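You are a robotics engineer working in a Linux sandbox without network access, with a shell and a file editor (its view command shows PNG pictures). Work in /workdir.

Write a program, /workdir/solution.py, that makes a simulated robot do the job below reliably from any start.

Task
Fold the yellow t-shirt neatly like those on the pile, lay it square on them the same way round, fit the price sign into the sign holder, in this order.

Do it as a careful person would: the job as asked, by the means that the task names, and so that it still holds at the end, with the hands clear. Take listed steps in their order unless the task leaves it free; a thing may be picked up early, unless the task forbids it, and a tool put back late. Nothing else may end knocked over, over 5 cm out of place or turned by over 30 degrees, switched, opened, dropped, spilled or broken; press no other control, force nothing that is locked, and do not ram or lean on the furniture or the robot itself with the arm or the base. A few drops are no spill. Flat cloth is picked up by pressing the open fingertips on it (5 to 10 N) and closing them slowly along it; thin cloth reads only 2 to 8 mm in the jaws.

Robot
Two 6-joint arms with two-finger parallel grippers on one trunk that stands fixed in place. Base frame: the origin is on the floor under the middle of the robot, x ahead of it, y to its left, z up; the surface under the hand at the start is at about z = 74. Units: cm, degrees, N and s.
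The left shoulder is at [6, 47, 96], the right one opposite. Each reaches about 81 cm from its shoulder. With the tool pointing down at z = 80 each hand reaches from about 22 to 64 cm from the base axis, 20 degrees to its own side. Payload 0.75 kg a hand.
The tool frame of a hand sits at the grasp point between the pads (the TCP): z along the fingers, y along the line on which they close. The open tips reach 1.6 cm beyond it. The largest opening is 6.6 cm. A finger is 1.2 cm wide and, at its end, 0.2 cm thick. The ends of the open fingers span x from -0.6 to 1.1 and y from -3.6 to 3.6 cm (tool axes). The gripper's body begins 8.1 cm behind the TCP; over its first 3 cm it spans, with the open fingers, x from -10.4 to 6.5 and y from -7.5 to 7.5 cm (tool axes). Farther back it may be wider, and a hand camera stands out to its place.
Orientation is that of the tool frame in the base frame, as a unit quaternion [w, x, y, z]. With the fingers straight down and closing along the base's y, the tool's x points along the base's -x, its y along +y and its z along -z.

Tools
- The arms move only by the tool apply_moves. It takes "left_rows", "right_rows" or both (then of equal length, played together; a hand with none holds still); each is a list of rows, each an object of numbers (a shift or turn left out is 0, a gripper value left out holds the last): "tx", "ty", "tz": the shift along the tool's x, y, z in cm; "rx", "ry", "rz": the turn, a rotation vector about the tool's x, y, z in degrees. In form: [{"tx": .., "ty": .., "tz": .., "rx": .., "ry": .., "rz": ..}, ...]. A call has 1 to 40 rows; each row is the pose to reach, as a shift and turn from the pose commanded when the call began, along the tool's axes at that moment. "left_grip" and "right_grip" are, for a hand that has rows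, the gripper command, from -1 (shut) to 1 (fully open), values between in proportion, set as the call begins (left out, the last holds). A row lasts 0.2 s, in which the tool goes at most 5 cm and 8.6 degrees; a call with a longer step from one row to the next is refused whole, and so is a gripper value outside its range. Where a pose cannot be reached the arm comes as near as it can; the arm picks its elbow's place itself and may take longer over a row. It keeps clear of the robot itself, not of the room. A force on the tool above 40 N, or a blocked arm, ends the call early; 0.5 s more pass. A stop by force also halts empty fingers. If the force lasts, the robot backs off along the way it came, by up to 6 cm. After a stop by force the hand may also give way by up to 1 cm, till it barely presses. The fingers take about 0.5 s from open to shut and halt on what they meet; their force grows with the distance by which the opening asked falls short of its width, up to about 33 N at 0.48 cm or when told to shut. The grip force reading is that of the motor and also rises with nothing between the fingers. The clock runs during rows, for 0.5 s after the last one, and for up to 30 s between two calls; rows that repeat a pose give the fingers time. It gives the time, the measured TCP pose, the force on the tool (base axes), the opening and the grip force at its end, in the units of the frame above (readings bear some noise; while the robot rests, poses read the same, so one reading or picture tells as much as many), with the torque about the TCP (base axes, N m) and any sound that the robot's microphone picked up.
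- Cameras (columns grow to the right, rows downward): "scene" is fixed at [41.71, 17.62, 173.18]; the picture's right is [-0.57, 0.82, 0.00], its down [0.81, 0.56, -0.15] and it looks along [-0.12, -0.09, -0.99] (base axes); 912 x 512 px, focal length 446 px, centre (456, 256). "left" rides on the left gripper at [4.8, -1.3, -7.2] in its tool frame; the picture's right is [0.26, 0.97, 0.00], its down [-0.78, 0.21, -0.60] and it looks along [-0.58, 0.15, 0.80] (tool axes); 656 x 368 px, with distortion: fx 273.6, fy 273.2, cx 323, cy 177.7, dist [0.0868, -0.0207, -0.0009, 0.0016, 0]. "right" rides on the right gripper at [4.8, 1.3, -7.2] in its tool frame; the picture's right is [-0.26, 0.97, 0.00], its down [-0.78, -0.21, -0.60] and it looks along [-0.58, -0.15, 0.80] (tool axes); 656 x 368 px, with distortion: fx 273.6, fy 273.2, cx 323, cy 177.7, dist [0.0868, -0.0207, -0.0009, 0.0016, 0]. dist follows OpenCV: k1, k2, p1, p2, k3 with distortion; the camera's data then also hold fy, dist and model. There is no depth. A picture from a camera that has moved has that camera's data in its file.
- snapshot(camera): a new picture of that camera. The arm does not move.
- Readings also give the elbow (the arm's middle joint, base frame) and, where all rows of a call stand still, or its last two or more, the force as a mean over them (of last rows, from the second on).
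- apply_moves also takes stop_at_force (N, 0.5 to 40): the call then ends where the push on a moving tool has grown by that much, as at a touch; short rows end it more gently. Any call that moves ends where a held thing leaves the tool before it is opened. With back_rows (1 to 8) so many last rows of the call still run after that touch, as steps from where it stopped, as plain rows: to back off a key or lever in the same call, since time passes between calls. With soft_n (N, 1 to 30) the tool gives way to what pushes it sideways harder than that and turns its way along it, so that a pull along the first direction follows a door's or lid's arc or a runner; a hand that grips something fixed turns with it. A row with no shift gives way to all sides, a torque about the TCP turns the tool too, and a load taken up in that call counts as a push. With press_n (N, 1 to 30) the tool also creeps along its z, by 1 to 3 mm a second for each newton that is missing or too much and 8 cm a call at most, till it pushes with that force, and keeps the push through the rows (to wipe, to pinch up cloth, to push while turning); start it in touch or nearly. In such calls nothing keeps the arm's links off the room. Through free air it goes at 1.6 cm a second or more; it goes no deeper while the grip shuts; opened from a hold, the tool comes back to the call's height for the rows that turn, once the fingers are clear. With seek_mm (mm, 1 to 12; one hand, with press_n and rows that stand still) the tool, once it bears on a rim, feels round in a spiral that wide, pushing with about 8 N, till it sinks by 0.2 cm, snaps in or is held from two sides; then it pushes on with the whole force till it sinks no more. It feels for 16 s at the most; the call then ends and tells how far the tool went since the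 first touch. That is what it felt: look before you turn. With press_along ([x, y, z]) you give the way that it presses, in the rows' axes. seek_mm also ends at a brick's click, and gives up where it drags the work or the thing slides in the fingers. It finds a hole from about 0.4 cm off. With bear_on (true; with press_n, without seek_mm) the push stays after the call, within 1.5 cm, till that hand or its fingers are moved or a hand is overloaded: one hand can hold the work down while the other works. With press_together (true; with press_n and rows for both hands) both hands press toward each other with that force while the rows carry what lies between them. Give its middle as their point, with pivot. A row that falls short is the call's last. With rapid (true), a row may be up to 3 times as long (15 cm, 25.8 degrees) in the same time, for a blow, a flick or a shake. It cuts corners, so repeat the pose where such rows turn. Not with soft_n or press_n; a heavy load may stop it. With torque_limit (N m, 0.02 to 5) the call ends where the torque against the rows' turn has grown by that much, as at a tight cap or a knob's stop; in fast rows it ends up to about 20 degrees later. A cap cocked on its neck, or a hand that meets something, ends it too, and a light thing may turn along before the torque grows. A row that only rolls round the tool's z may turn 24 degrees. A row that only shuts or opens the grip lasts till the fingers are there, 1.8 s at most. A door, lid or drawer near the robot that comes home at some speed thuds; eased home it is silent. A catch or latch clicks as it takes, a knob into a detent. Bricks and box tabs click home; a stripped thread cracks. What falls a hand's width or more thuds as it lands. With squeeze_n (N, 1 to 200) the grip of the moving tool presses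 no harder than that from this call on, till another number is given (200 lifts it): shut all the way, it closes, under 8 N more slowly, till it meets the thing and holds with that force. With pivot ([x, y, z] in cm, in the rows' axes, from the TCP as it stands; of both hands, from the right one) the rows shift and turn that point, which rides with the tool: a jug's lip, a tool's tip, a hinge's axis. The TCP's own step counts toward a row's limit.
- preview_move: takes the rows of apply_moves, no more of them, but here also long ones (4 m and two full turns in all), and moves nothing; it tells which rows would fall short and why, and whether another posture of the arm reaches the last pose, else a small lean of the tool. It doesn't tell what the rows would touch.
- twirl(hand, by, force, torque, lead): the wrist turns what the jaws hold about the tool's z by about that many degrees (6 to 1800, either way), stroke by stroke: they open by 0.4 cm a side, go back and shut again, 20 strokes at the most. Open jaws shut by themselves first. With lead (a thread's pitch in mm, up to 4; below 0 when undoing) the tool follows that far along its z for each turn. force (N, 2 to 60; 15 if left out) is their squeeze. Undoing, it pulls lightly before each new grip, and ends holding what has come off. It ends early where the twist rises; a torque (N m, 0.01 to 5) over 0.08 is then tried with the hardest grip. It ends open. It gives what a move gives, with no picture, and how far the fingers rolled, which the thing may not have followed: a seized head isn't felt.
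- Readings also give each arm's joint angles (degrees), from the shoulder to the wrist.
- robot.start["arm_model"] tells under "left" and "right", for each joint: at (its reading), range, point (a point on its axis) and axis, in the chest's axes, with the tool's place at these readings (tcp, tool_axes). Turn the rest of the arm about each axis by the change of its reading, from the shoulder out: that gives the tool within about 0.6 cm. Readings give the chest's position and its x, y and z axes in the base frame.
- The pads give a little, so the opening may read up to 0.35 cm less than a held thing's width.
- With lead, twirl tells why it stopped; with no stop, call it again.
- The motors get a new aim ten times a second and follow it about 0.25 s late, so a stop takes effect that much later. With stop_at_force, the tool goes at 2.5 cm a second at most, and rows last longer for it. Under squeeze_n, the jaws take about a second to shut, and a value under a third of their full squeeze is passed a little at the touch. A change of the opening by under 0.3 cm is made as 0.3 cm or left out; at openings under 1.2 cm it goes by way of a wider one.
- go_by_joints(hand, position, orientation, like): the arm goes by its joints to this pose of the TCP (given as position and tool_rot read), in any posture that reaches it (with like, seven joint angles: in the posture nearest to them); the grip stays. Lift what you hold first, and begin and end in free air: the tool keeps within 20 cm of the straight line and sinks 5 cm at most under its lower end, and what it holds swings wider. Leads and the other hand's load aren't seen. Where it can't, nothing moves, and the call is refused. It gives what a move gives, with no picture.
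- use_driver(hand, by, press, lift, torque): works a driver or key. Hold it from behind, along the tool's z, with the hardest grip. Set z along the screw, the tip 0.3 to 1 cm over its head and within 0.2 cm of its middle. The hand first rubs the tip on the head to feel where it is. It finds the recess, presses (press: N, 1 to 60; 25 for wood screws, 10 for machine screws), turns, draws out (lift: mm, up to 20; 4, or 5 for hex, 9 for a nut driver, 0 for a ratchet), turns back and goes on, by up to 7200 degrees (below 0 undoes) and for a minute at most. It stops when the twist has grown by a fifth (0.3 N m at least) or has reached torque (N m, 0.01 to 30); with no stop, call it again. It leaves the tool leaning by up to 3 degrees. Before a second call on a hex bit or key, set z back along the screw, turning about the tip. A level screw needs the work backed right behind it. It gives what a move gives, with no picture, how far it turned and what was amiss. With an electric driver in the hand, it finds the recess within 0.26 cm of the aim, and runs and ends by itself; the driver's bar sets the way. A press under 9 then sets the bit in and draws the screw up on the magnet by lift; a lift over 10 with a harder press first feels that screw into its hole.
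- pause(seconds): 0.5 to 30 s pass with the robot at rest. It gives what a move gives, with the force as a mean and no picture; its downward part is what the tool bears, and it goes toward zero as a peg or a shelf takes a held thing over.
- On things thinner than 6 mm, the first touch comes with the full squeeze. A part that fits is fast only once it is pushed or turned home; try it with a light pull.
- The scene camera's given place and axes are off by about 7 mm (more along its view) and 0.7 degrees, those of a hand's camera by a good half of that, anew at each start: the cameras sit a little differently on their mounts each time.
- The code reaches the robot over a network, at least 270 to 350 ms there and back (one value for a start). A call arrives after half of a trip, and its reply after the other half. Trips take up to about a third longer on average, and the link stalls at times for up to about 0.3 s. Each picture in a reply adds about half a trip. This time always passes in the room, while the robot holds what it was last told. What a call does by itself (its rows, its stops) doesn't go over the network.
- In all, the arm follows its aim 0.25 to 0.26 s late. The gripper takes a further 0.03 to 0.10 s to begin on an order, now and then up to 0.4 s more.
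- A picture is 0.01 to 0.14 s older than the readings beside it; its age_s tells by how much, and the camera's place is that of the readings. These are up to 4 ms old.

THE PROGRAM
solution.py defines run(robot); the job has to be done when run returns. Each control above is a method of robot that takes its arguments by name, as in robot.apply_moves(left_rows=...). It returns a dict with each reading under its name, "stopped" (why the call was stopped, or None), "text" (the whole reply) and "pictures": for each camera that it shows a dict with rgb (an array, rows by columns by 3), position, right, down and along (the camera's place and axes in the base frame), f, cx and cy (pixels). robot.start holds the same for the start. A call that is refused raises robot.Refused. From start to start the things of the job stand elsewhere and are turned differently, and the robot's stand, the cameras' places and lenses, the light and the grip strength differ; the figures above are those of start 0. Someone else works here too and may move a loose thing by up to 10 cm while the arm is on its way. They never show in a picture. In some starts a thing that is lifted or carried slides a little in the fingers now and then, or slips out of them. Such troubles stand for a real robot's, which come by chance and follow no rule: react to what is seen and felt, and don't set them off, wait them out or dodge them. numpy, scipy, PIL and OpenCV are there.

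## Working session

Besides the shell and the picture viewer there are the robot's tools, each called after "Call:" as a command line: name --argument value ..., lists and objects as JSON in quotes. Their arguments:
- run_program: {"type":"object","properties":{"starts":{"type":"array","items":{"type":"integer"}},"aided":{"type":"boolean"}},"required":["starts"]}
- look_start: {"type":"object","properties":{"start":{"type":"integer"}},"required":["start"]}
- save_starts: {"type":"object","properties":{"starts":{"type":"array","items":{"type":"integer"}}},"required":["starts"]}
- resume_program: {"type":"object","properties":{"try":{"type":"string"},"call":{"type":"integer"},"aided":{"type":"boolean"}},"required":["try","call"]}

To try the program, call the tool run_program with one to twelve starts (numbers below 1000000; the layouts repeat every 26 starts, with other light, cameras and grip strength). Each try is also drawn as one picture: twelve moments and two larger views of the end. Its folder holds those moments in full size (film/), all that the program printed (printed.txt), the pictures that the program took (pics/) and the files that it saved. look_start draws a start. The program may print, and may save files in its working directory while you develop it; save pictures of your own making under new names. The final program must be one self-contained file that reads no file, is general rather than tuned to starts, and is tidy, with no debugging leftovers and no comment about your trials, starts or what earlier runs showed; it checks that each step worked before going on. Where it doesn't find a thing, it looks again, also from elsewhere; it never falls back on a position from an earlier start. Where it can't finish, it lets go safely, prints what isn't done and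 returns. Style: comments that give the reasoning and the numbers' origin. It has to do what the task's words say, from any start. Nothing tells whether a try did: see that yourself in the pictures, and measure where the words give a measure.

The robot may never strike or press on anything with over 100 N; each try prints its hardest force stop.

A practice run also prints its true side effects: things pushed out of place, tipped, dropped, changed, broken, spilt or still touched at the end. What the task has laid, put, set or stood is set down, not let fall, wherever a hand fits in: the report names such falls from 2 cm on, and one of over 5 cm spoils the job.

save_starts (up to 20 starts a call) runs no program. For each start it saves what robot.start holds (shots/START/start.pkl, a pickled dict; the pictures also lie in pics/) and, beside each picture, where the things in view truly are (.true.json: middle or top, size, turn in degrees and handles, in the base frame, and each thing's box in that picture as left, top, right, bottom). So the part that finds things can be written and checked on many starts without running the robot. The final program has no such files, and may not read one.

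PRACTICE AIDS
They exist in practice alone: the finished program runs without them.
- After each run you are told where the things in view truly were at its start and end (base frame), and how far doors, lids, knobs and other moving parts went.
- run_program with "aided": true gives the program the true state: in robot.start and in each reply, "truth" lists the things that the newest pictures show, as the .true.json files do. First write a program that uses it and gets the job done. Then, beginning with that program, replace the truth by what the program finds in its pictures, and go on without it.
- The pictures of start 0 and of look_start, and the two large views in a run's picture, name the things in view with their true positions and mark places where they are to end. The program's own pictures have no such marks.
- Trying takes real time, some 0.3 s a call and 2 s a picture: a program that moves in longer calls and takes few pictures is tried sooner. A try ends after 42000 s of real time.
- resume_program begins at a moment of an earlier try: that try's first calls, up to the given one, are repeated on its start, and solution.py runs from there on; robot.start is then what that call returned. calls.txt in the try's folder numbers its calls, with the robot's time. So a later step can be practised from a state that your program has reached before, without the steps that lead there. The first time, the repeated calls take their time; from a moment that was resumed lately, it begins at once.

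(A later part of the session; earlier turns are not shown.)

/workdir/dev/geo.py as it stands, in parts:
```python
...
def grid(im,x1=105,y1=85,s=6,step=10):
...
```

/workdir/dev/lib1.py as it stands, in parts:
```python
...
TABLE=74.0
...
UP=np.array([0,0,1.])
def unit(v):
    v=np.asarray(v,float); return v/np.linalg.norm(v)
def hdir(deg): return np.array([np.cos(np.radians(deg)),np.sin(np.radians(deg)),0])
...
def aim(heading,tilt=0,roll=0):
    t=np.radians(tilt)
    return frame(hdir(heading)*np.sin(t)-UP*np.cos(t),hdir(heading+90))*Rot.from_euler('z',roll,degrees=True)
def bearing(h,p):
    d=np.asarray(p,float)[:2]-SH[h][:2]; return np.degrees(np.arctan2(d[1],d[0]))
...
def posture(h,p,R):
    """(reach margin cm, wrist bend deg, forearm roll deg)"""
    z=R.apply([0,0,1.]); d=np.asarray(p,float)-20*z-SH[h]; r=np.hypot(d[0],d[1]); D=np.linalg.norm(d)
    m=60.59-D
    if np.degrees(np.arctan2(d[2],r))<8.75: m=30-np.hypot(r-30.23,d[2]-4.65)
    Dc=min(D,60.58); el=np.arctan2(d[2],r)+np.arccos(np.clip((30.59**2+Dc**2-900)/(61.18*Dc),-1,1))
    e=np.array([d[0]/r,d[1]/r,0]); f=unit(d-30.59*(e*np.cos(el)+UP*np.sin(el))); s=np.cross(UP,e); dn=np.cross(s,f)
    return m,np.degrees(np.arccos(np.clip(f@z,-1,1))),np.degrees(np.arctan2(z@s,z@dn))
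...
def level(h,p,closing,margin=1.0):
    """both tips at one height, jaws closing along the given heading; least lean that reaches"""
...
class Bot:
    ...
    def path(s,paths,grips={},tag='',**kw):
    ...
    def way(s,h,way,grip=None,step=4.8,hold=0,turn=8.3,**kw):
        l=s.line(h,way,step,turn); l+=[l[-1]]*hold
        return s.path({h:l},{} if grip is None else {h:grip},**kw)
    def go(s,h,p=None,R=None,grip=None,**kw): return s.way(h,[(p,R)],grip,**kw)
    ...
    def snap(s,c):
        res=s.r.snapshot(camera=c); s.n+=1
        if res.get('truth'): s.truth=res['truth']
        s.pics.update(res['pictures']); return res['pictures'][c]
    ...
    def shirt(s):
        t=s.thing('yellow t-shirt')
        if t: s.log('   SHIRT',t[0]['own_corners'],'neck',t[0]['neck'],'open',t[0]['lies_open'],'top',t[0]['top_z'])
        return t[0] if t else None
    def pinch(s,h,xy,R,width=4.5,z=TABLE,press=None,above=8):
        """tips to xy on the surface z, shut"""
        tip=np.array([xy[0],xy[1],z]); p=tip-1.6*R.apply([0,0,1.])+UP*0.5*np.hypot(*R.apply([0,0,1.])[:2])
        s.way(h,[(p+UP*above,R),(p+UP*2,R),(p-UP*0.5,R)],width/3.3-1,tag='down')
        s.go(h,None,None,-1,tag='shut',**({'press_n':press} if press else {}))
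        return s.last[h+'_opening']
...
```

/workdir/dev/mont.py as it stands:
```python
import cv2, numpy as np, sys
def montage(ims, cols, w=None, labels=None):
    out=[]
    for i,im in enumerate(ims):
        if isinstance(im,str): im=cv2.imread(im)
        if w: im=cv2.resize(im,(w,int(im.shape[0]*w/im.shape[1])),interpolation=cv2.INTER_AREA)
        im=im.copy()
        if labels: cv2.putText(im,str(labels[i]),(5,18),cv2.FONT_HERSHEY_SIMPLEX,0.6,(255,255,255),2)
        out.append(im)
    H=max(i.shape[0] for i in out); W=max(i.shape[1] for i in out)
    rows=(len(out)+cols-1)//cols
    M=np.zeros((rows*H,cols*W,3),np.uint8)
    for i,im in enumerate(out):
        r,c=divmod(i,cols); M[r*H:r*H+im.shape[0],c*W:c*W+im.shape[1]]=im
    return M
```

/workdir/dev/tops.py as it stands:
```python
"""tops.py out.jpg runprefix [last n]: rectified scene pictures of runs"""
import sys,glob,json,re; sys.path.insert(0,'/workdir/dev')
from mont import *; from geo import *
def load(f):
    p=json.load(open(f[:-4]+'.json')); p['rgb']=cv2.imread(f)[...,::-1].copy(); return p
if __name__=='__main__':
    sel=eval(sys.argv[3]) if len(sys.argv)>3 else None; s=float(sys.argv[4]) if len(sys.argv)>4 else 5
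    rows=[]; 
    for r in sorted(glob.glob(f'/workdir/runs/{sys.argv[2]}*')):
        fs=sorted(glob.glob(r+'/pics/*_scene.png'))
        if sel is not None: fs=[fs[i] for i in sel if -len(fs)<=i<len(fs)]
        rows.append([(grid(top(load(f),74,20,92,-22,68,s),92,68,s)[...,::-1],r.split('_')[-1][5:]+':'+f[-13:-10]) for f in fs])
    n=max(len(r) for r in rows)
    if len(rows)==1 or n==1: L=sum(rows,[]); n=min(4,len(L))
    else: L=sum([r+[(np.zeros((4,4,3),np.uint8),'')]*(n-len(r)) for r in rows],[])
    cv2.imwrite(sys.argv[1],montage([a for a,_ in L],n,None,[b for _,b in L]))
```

```bash
cd /workdir; r=$(ls -d runs/* | tail -1); echo $r; cut -c1-170 $r/log.txt; ls $r/pics | grep png | tr '\n' ' '; python3 -c "
import sys; sys.path.insert(0,'dev')
from tops import *
fs=sorted(glob.glob('$r/pics/*_scene.png'))[-4:]; gs=sorted(glob.glob('$r/pics/*_right.png'))[-4:]
A=[grid(top(load(f),74,25,72,-5,50,8),72,50,8)[...,::-1] for f in fs]+[cv2.resize(cv2.imread(g)[::-1,::-1],(440,247),interpolation=cv2.INTER_AREA) for g in gs]
cv2.imwrite('view/a.jpg',montage(A,4))"
```

```text
runs/009_start19
[1  t=56.7 w=1]  r [37.8 -5.8 92.9] e[-0.2 -0.8  0.9] 0.3 Fz-0.2 o4.29 g0.0 q[  6  43 -12] 
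L6 7.538177683665115
[2  t=59.7 w=3]  l [56.7 37.6 88.3] e[-0.3  1.1  0.3] 1.5 Fz-0.6 o4.26 g0.1 q[-1 74 12] 
[3 down t=61.4 w=6]  l [57.3 37.4 75.9] e[0.3 0.9 0.8] 1.4 Fz6.1 o4.55 g0.2 q[-2 58 12] 
[4 shut t=62.9 w=17]  l [57.3 37.4 75.8] e[0.3 0.9 0.7] 1.3 Fz6.6 o0.23 g21.9 q[-2 58 12] 
[5 fold t=65.0 w=32]  l [57.2 25.6 77.6] e[ 0.2  1.1 -0. ] 1.5 Fz0.2 o0.23 g22.2 q[-2 68 24] 
[8 open t=67.5 w=53]  l [57.2 25.6 77.5] e[ 0.2  1.1 -0.1] 1.8 Fz0.9 o2.64 g0.2 q[-2 68 24] 
[9 away t=70.9 w=64]  l [ 25.2  55.3 105.4] e[0.2 0.3 0.5] 1.2 Fz1.2 o2.64 g0.0 q[  2  82 -16] 
   SHIRT [[62.5, 25.0, 75.1], [64.8, 8.5, 74.8], [35.1, -0.3, 74.8], [39.7, 44.4, 75.7]] neck [42.4, 22.7, 74.7] open 0.61 top 77.6
R8 1.350253945156826
[12  t=75.7 w=68]  l [54.2  8.5 87.2] e[ 0.2  1.  -0.8] 2.2 Fz-0.4 o4.32 g0.0 q[-12  79  43] 
[13 down t=77.9 w=74]  l [54.   8.5 76. ] e[0.5 1.  0.8] 2.0 Fz18.1 o4.32 g0.0 q[-13  61  47] 
[14 shut t=83.9 w=109]  l [54.3  8.2 76. ] e[0.7 0.7 0.8] 1.8 Fz10.5 o0.38 g4.5 q[-14  60  48] 
[15 fold t=86.5 w=127]  l [53.5 24.2 76.6] e[-0.1  0.7 -1.1] 1.9 Fz2.4 o0.38 g4.0 q[-13  42  37] 
[18 open t=88.8 w=148]  l [53.6 24.4 76.6] e[ 0.   0.9 -1.1] 2.0 Fz0.5 o2.58 g0.1 q[-13  42  37] 
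[19 away t=92.3 w=161]  l [ 25.2  55.3 105. ] e[ 0.2  0.3 -0. ] 0.8 Fz-2.0 o2.58 g0.0 q[  2  82 -16] 
   SHIRT [[62.7, 26.5, 75.9], [59.1, 18.0, 75.3], [48.4, 3.1, 74.7], [39.2, 44.3, 75.3]] neck [44.1, 23.6, 74.9] open 0.43 top 78.3
038_scene.png 039_right.png 043_scene.png 044_right.png 051_scene.png 052_right.png 056_scene.png 057_right.png 
```

View /workdir/view/a.jpg

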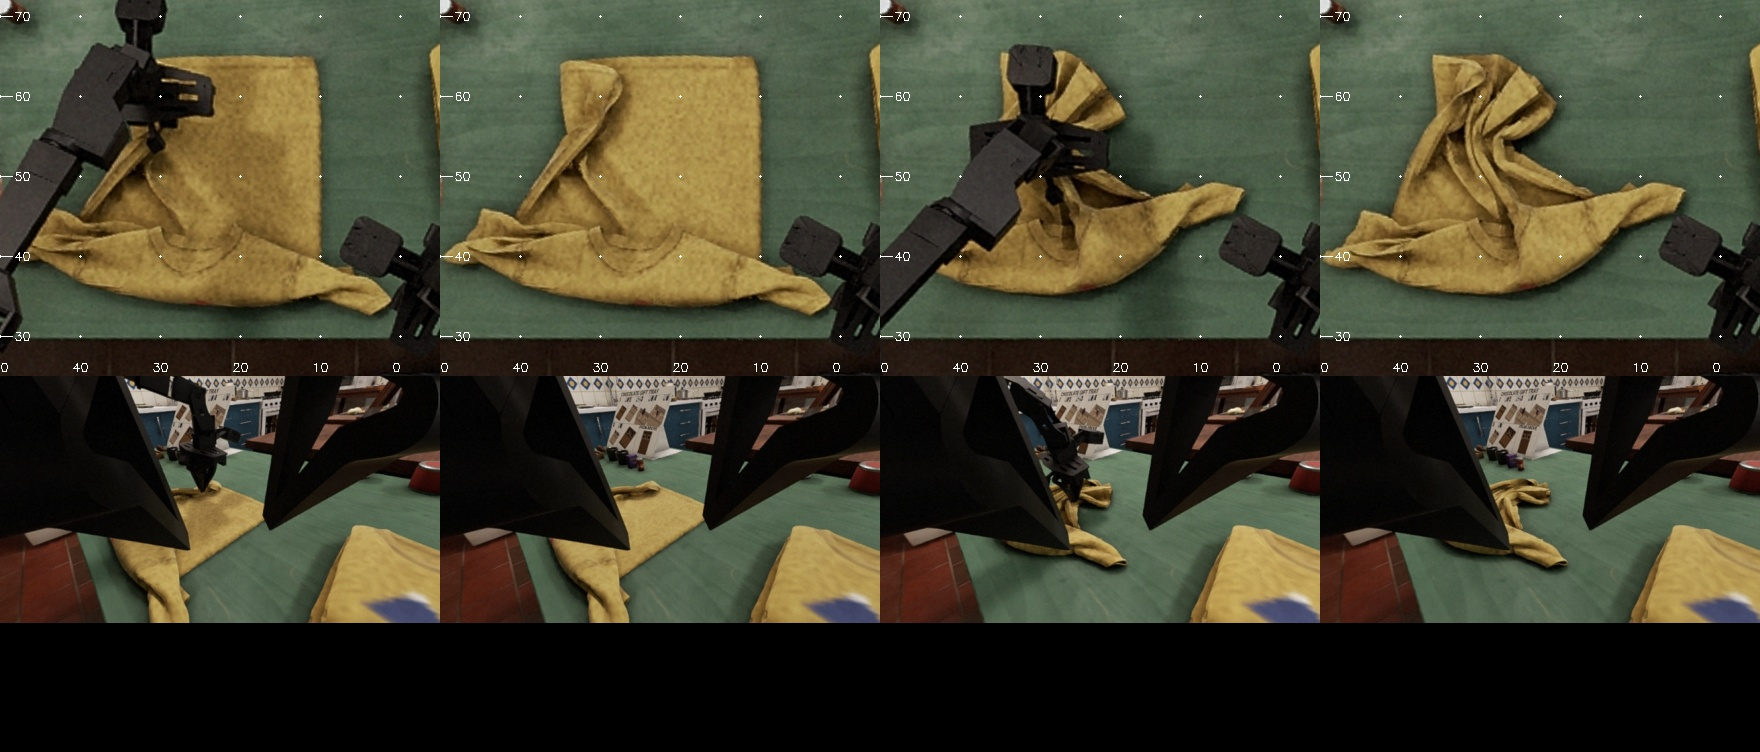

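```bash
cd /workdir
cat >> dev/lib1.py <<'E'
def ang(v): return np.degrees(np.arctan2(v[1],v[0]))
def v3(p,z): return np.array([p[0],p[1],z],float)
def leaned(h,p,R,margin=1.0):
    """R, tipped outward by the least angle that reaches p"""
    ax=hdir(bearing(h,p)-90); best=None
    for t in np.arange(0,95,2.):
        Q=Rot.from_rotvec(ax*np.radians(t))*R; m=posture(h,p,Q)[0]
        if m>=margin: return Q
        if best is None or m>best[0]: best=(m,Q)
    return best[1]
def across(h,p,closing):
    best=None
    for d in (0,10,-10,20,-20,30,-30,45,-45):
        R,m=level(h,p,closing+d)
        if m>=1: return R
        if best is None or m>best[0]: best=(m,R)
    return best[1]
def park(b,snap=True):
    b.way('left',[(b.cmd['left'][0]+UP*10,leaned('left',b.cmd['left'][0]+UP*10,b.cmd['left'][1])),([22,62,105],aim(30,10))],tag='park')
    if snap: b.snap('scene')
    return b.shirt()
def gfold(b,src,dst,closing=None,width=4.0,apex=1.0,endz=2.0,tilt=30,z=TABLE,h='left',press=None):
    src=np.asarray(src,float)[:2]; dst=np.asarray(dst,float)[:2]; d=np.linalg.norm(dst-src); e=v3((dst-src)/d,0)
    R=across(h,src,ang(e) if closing is None else closing)
    b.go(h,v3(src,87),leaned(h,v3(src,87),R),width/3.3-1)
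    o=b.pinch(h,src,R,width,z=z,press=press,above=6)
    W=[]; n=max(4,int(d/2.2)); ax=np.cross(UP,e)
    for k in range(1,n+1):
        f=k/n; zz=apex*d/2*(1-abs(2*f-1)); zz=max(zz,endz) if f>.5 else zz
        Q=Rot.from_rotvec(ax*np.radians(tilt*np.clip(2*f-1,0,1)))*R
        tip=v3(src+(dst-src)*f,TABLE+zz); Q=leaned(h,tip,Q); W.append((tip-0.8*Q.apply([0,0,1.]),Q))
    b.way(h,W,tag='fold')
    b.go(h,None,None,2.2/3.3-1,tag='open')
    p=b.cmd[h][0]+e*1.5+UP*4; b.go(h,p,leaned(h,p,b.cmd[h][1]))
    return o
E
cat > dev/e6.py <<'E'
def axes(t):
    o=np.array(t['own_corners'])[:,:2]; m=(o[0]+o[1])/2; l=unit(o[0]-o[1]); u=np.array([-l[1],l[0]])
    return lambda s,a: m+l*s+u*a
def main(b):
    t=b.shirt(); F=axes(t)
    p=F(0,1.5); R=across('left',p,90)
    b.go('left',v3(p,87),R,0.3); b.pinch('left',p,R,4.5)
    q=b.cmd['left'][0]+[5.5,0,1.2]; b.go('left',q,leaned('left',q,R),step=2,tag='drag'); b.go('left',None,None,0,tag='open')
    t=park(b); F=axes(t)
    n=np.array(t['neck'][:2]); p=n-[1.5,0]
    gfold(b,p,p-[14,0],closing=90,z=TABLE+.5,tilt=0)
    t=park(b)
E
cat dev/lib1.py dev/e6.py > solution.py; python3 dev/mock.py 19
cat > dev/show.py <<'E'
"""show.py run x0 x1 y0 y1 scale cols [first]: rectified scene pictures of one run -> view/a.jpg"""
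import sys; sys.path.insert(0,'/workdir/dev')
from tops import *
r=sys.argv[1]; r=sorted(glob.glob('/workdir/runs/*'))[-1] if r=='last' else '/workdir/runs/'+r
x0,x1,y0,y1,s=map(float,sys.argv[2:7]); fs=sorted(glob.glob(r+'/pics/*_scene.png'))[int(sys.argv[8]) if len(sys.argv)>8 else 0:]
cv2.imwrite('/workdir/view/a.jpg',montage([grid(top(load(f),75,x0,x1,y0,y1,s),x1,y1,s)[...,::-1] for f in fs],min(len(fs),int(sys.argv[7])),None,[f[-13:-10] for f in fs]))
E
```

```text
19 ok 26.9 []
```

Call:
resume_program --try "008_start19" --call 21 --aided true

```text
start 19: the program ran to its end; ended at 93 s after 15 calls; force stops 0; side effects: none; picture: runs/010_start19/film.png
truly, at the start (base frame, cm): yellow t-shirt middle [60.5, 17.1, 77.2], its own corners (two of the hem, then the upper outer ends) [[52.3, 16.2, 74.2], [59.3, 17.6, 74.2], [64.7, 6.5, 74.1], [55.3, 24.9, 74.1]], the middle of its top edge [68.1, 14.2, 74.5], 19% lying open; price sign middle [34.6, -15.6, 76.5], turned -66.0 degrees; sign holder top [38.5, -14.0, 74.6], turned -90.0 degrees; folded yellow t-shirt middle [57.4, -16.0, 77.1], turned -83.0 degrees; folded yellow t-shirt middle [57.5, -15.3, 75.0], turned -86.0 degrees
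truly, at the end (base frame, cm): yellow t-shirt middle [42.8, 23.4, 74.7], its own corners (two of the hem, then the upper outer ends) [[63.0, 36.4, 74.8], [63.8, 9.6, 74.9], [38.0, 1.5, 74.9], [36.2, 44.0, 74.3]], the middle of its top edge [33.4, 24.1, 75.6], 72% lying open; price sign middle [34.6, -15.6, 76.5], turned -66.0 degrees; sign holder top [38.5, -14.0, 74.6], turned -90.0 degrees; folded yellow t-shirt middle [57.4, -16.0, 77.1], turned -83.0 degrees; folded yellow t-shirt middle [57.5, -15.3, 75.0], turned -86.0 degrees; lacquer tin middle [46.0, -41.0, 77.1], turned 0.0 degrees; striped napkin middle [50.9, 56.3, 76.5], its own corners [[43.1, 57.8, 74.1], [47.0, 50.0, 74.2], [46.5, 47.2, 74.1], [61.1, 60.6, 75.0]], 19% lying open
```

```bash
cd /workdir; r=$(ls -d runs/* | tail -1); echo $r; grep "shut\|SHIRT\|REACH\|hand" $r/log.txt | cut -c1-170; tail -3 $r/calls.txt; python3 dev/show.py last 22 76 -6 54 12 2
```

```text
runs/010_start19
   SHIRT [[63.9, 36.8, 74.9], [63.9, 6.8, 74.8], [33.9, -0.6, 74.8], [33.8, 43.9, 76.2]] neck [41.9, 22.7, 74.8] open 0.71 top 77.3
[3 shut t=66.4 w=29]  l [62.8 22.4 76. ] e[0.7 0.6 0.9] 1.6 Fz7.6 o0.64 g3.9 q[-6 65 27] 
   SHIRT [[69.5, 36.3, 74.8], [69.2, 7.3, 74.7], [39.1, 0.0, 74.8], [39.9, 43.9, 76.0]] neck [47.2, 22.8, 75.4] open 0.69 top 77.3
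[10 shut t=84.8 w=104]  l [46.1 23.9 76.1] e[0.4 1.1 0.5] 1.7 Fz7.5 o0.38 g7.4 q[-2 49 32] 
   SHIRT [[63.0, 36.4, 74.8], [63.8, 9.6, 74.9], [38.0, 1.5, 74.9], [36.2, 44.0, 74.3]] neck [33.4, 24.1, 75.6] open 0.72 top 77.2
34 89.3 s apply_moves
35 92.6 s apply_moves
36 93.0 s snapshot
```

View /workdir/view/a.jpg

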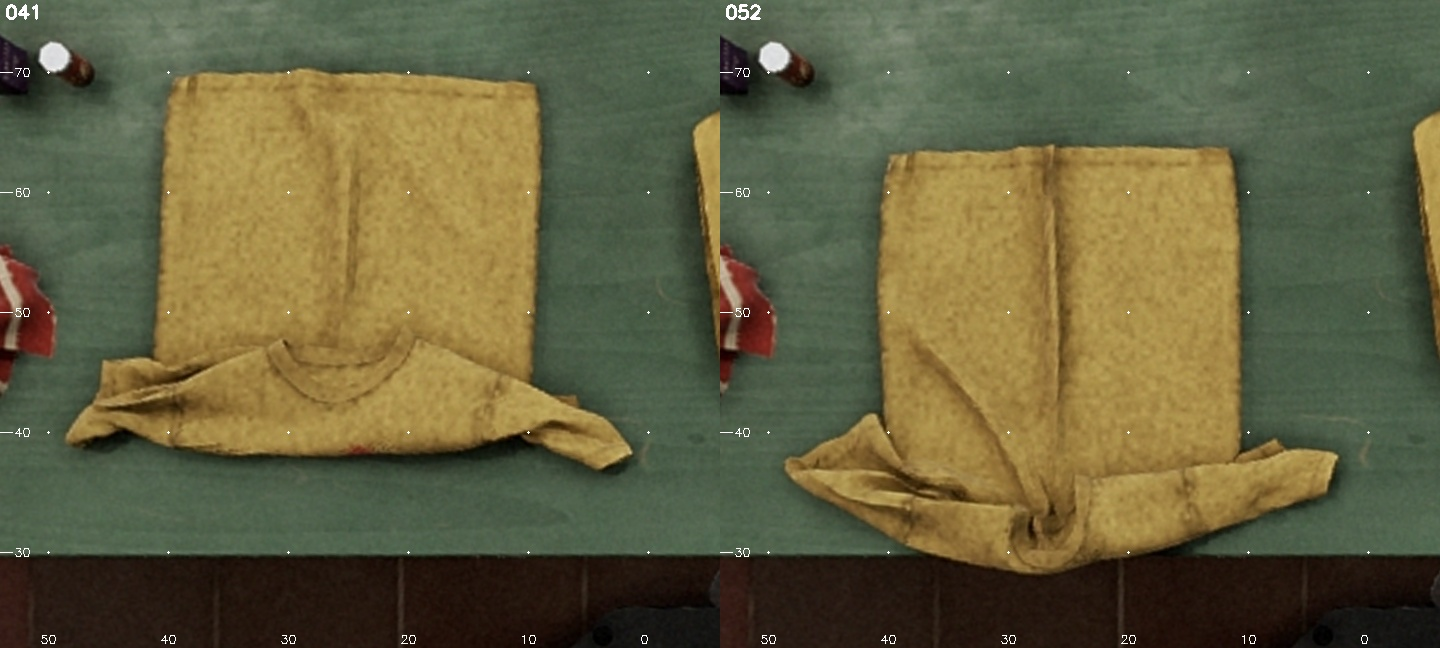

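```bash
cd /workdir && ls && ls dev && cat dev/lib1.py
```

```text
dev
pics
runs
shots
solution.py
start0
view
chain.py
e1.py
e2.py
e3.py
e4.py
e5.py
e6.py
geo.py
lib0.py
lib1.py
mock.py
mont.py
show.py
tops.py
import numpy as np, cv2, time, pickle
from scipy.spatial.transform import Rotation as Rot
TABLE=74.0
SH={'left':np.array([6,47,96.]),'right':np.array([6,-47,96.])}
UP=np.array([0,0,1.])
def unit(v):
    v=np.asarray(v,float); return v/np.linalg.norm(v)
def hdir(deg): return np.array([np.cos(np.radians(deg)),np.sin(np.radians(deg)),0])
def qrot(q): return Rot.from_quat([q[1],q[2],q[3],q[0]])
def frame(z,y):
    z=unit(z); y=np.asarray(y,float); y=unit(y-z*(y@z)); return Rot.from_matrix(np.stack([np.cross(y,z),y,z],1))
def aim(heading,tilt=0,roll=0):
    t=np.radians(tilt)
    return frame(hdir(heading)*np.sin(t)-UP*np.cos(t),hdir(heading+90))*Rot.from_euler('z',roll,degrees=True)
def bearing(h,p):
    d=np.asarray(p,float)[:2]-SH[h][:2]; return np.degrees(np.arctan2(d[1],d[0]))
def wrap(a): return (a+180)%360-180
def posture(h,p,R):
    """(reach margin cm, wrist bend deg, forearm roll deg)"""
    z=R.apply([0,0,1.]); d=np.asarray(p,float)-20*z-SH[h]; r=np.hypot(d[0],d[1]); D=np.linalg.norm(d)
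    m=60.59-D
    if np.degrees(np.arctan2(d[2],r))<8.75: m=30-np.hypot(r-30.23,d[2]-4.65)
    Dc=min(D,60.58); el=np.arctan2(d[2],r)+np.arccos(np.clip((30.59**2+Dc**2-900)/(61.18*Dc),-1,1))
    e=np.array([d[0]/r,d[1]/r,0]); f=unit(d-30.59*(e*np.cos(el)+UP*np.sin(el))); s=np.cross(UP,e); dn=np.cross(s,f)
    return m,np.degrees(np.arccos(np.clip(f@z,-1,1))),np.degrees(np.arctan2(z@s,z@dn))
def lean(h,p,roll=0,margin=1.5,lo=0,hi=130):
    """least outward lean that reaches p"""
    b=bearing(h,p); best=None
    for t in np.arange(lo,hi+1,2.5):
        m,q5,_=posture(h,p,aim(b,t))
        if q5>118: continue
        if m>=margin: return aim(b,t,roll)
        if best is None or m>best[0]: best=(m,t)
    return aim(b,best[1],roll)
def level(h,p,closing,margin=1.0):
    """both tips at one height, jaws closing along the given heading; least lean that reaches"""
    hd=closing-90; p=[p[0],p[1],p[2] if len(p)>2 else TABLE+1.4]
    if abs(wrap(hd-bearing(h,p)))>90: hd+=180
    best=None
    for t in np.arange(0,48,2.5):
        m=posture(h,p,aim(hd,t))[0]
        if m>=margin: return aim(hd,t),m
        if best is None or m>best[1]: best=(aim(hd,t),m)
    return best
class Bot:
    def __init__(s,robot):
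        s.r=robot; s.last=robot.start; s.truth=robot.start.get('truth'); s.f=open('log.txt','w')
        s.cmd={h:s.pose(h) for h in SH}; s.n=0; s.t0=time.time(); s.pics=dict(robot.start.get('pictures',{}))
    def log(s,*a): print(*a,file=s.f,flush=True)
    def pose(s,h): return np.array(s.last[h+'_position'],float),qrot(s.last[h+'_tool_rot'])
    def took(s,res,tag='',hands=SH):
        s.last=L=res; s.n+=1
        if res.get('truth'): s.truth=res['truth']
        extra=[l for l in res['text'].split('\n') if not l.startswith(('clock','left_','right_','chest')) and 'joints allow' not in l]
        s.log(f"[{s.n} {tag} t={L['clock']} w={time.time()-s.t0:.0f}]",res.get('stopped') or '',
          ' | '.join(f"{h[0]} {np.round(L[h+'_position'],1)} e{np.round(s.pose(h)[0]-s.cmd[h][0],1)} {np.degrees((s.pose(h)[1]*s.cmd[h][1].inv()).magnitude()):.1f} Fz{L[h+'_ft_force'][2]} o{L[h+'_opening']} g{L[h+'_grip_force']} q{np.round(L[h+'_joint angles'][4:]).astype(int)}" for h in hands),extra or '')
        return res
    def path(s,paths,grips={},tag='',**kw):
        n=max(len(p) for p in paths.values())
        paths={h:list(p)+[p[-1]]*(n-len(p)) for h,p in paths.items()}
        for h,p in paths.items():
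            m=min(posture(h,*q)[0] for q in p)
            if m<0: s.log('   REACH',h,round(m,1))
        for i in range(0,n,40):
            a={}
            for h,p in paths.items():
                p0,R0=s.cmd[h]; rows=[]
                for q,R in p[i:i+40]:
                    t=R0.inv().apply(np.asarray(q,float)-p0); r=(R0.inv()*R).as_rotvec(degrees=True)
                    rows.append(dict(zip(('tx','ty','tz','rx','ry','rz'),map(float,np.round([*t,*r],3)))))
                a[h+'_rows']=rows
                if h in grips: a[h+'_grip']=float(grips[h])
            res=s.r.apply_moves(**a,**kw)
            for h,p in paths.items(): s.cmd[h]=(np.array(p[i:i+40][-1][0],float),p[i:i+40][-1][1])
            s.took(res,tag,paths)
            for h in paths:
                if res['stopped'] or 'press_n' in kw or np.linalg.norm(s.pose(h)[0]-s.cmd[h][0])>3.5: s.cmd[h]=s.pose(h)
            if res['stopped']: break
        return res
    def line(s,h,way,step=4.8,turn=8.3,start=None):
        p0,R0=start or s.cmd[h]; out=[]
        for p,R in way:
            p=p0 if p is None else np.asarray(p,float); R=R0 if R is None else R
            rv=(R0.inv()*R).as_rotvec()
            n=max(1,int(np.ceil(max(np.linalg.norm(p-p0)/step,np.degrees(np.linalg.norm(rv))/turn))))
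            out+=[(p0+(p-p0)*k/n,R0*Rot.from_rotvec(rv*k/n)) for k in range(1,n+1)]
            p0,R0=p,R
        return out
    def way(s,h,way,grip=None,step=4.8,hold=0,turn=8.3,**kw):
        l=s.line(h,way,step,turn); l+=[l[-1]]*hold
        return s.path({h:l},{} if grip is None else {h:grip},**kw)
    def go(s,h,p=None,R=None,grip=None,**kw): return s.way(h,[(p,R)],grip,**kw)
    def both(s,ways,grips={},step=4.8,turn=8.3,hold=0,**kw):
        cur=dict(s.cmd); out={h:[] for h in ways}
        for k in range(len(next(iter(ways.values())))):
            n=max(len(s.line(h,[ways[h][k]],step,turn,cur[h])) for h in ways)
            for h in ways:
                p0,R0=cur[h]; p,R=ways[h][k]; p=p0 if p is None else np.asarray(p,float); R=R0 if R is None else R
                rv=(R0.inv()*R).as_rotvec(); out[h]+=[(p0+(p-p0)*j/n,R0*Rot.from_rotvec(rv*j/n)) for j in range(1,n+1)]; cur[h]=(p,R)
        return s.path({h:o+[o[-1]]*hold for h,o in out.items()},grips,**kw)
    def snap(s,c):
        res=s.r.snapshot(camera=c); s.n+=1
        if res.get('truth'): s.truth=res['truth']
        s.pics.update(res['pictures']); return res['pictures'][c]
    def thing(s,name): return [t for t in s.truth if t['name']==name]
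    def shirt(s):
        t=s.thing('yellow t-shirt')
        if t: s.log('   SHIRT',t[0]['own_corners'],'neck',t[0]['neck'],'open',t[0]['lies_open'],'top',t[0]['top_z'])
        return t[0] if t else None
    def pinch(s,h,xy,R,width=4.5,z=TABLE,press=None,above=8):
        """tips to xy on the surface z, shut"""
        tip=np.array([xy[0],xy[1],z]); p=tip-1.6*R.apply([0,0,1.])+UP*0.5*np.hypot(*R.apply([0,0,1.])[:2])
        s.way(h,[(p+UP*above,R),(p+UP*2,R),(p-UP*0.5,R)],width/3.3-1,tag='down')
        s.go(h,None,None,-1,tag='shut',**({'press_n':press} if press else {}))
        return s.last[h+'_opening']
def run(robot):
    b=Bot(robot)
    try: main(b)
    except Exception as e:
        import traceback; b.log(traceback.format_exc()); print('EXC',repr(e)[:200])
def free(h,p,off=0,margin=1.0,roll=0,lo=0):
    """least lean that reaches p, heading off the radial by off"""
    b=bearing(h,p)+off; best=None
    for t in np.arange(lo,125,1.):
        m,q5,_=posture(h,p,aim(b,t))
        if q5>116: continue
        if m>=margin: return aim(b,t,roll)
        if best is None or m>best[0]: best=(m,t)
    return aim(b,best[1],roll)
def dense(p0,p1,n): return [np.asarray(p0,float)+(np.asarray(p1,float)-p0)*k/n for k in range(1,n+1)]
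def ang(v): return np.degrees(np.arctan2(v[1],v[0]))
def v3(p,z): return np.array([p[0],p[1],z],float)
def leaned(h,p,R,margin=1.0):
    """R, tipped outward by the least angle that reaches p"""
    ax=hdir(bearing(h,p)-90); best=None
    for t in np.arange(0,95,2.):
        Q=Rot.from_rotvec(ax*np.radians(t))*R; m=posture(h,p,Q)[0]
        if m>=margin: return Q
        if best is None or m>best[0]: best=(m,Q)
    return best[1]
def across(h,p,closing):
    best=None
    for d in (0,10,-10,20,-20,30,-30,45,-45):
        R,m=level(h,p,closing+d)
        if m>=1: return R
        if best is None or m>best[0]: best=(m,R)
    return best[1]
def park(b,snap=True):
    b.way('left',[(b.cmd['left'][0]+UP*10,leaned('left',b.cmd['left'][0]+UP*10,b.cmd['left'][1])),([22,62,105],aim(30,10))],tag='park')
    if snap: b.snap('scene')
    return b.shirt()
def gfold(b,src,dst,closing=None,width=4.0,apex=1.0,endz=2.0,tilt=30,z=TABLE,h='left',press=None):
    src=np.asarray(src,float)[:2]; dst=np.asarray(dst,float)[:2]; d=np.linalg.norm(dst-src); e=v3((dst-src)/d,0)
    R=across(h,src,ang(e) if closing is None else closing)
    b.go(h,v3(src,87),leaned(h,v3(src,87),R),width/3.3-1)
    o=b.pinch(h,src,R,width,z=z,press=press,above=6)
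    W=[]; n=max(4,int(d/2.2)); ax=np.cross(UP,e)
    for k in range(1,n+1):
        f=k/n; zz=apex*d/2*(1-abs(2*f-1)); zz=max(zz,endz) if f>.5 else zz
        Q=Rot.from_rotvec(ax*np.radians(tilt*np.clip(2*f-1,0,1)))*R
        tip=v3(src+(dst-src)*f,TABLE+zz); Q=leaned(h,tip,Q); W.append((tip-0.8*Q.apply([0,0,1.]),Q))
    b.way(h,W,tag='fold')
    b.go(h,None,None,2.2/3.3-1,tag='open')
    p=b.cmd[h][0]+e*1.5+UP*4; b.go(h,p,leaned(h,p,b.cmd[h][1]))
    return o
```

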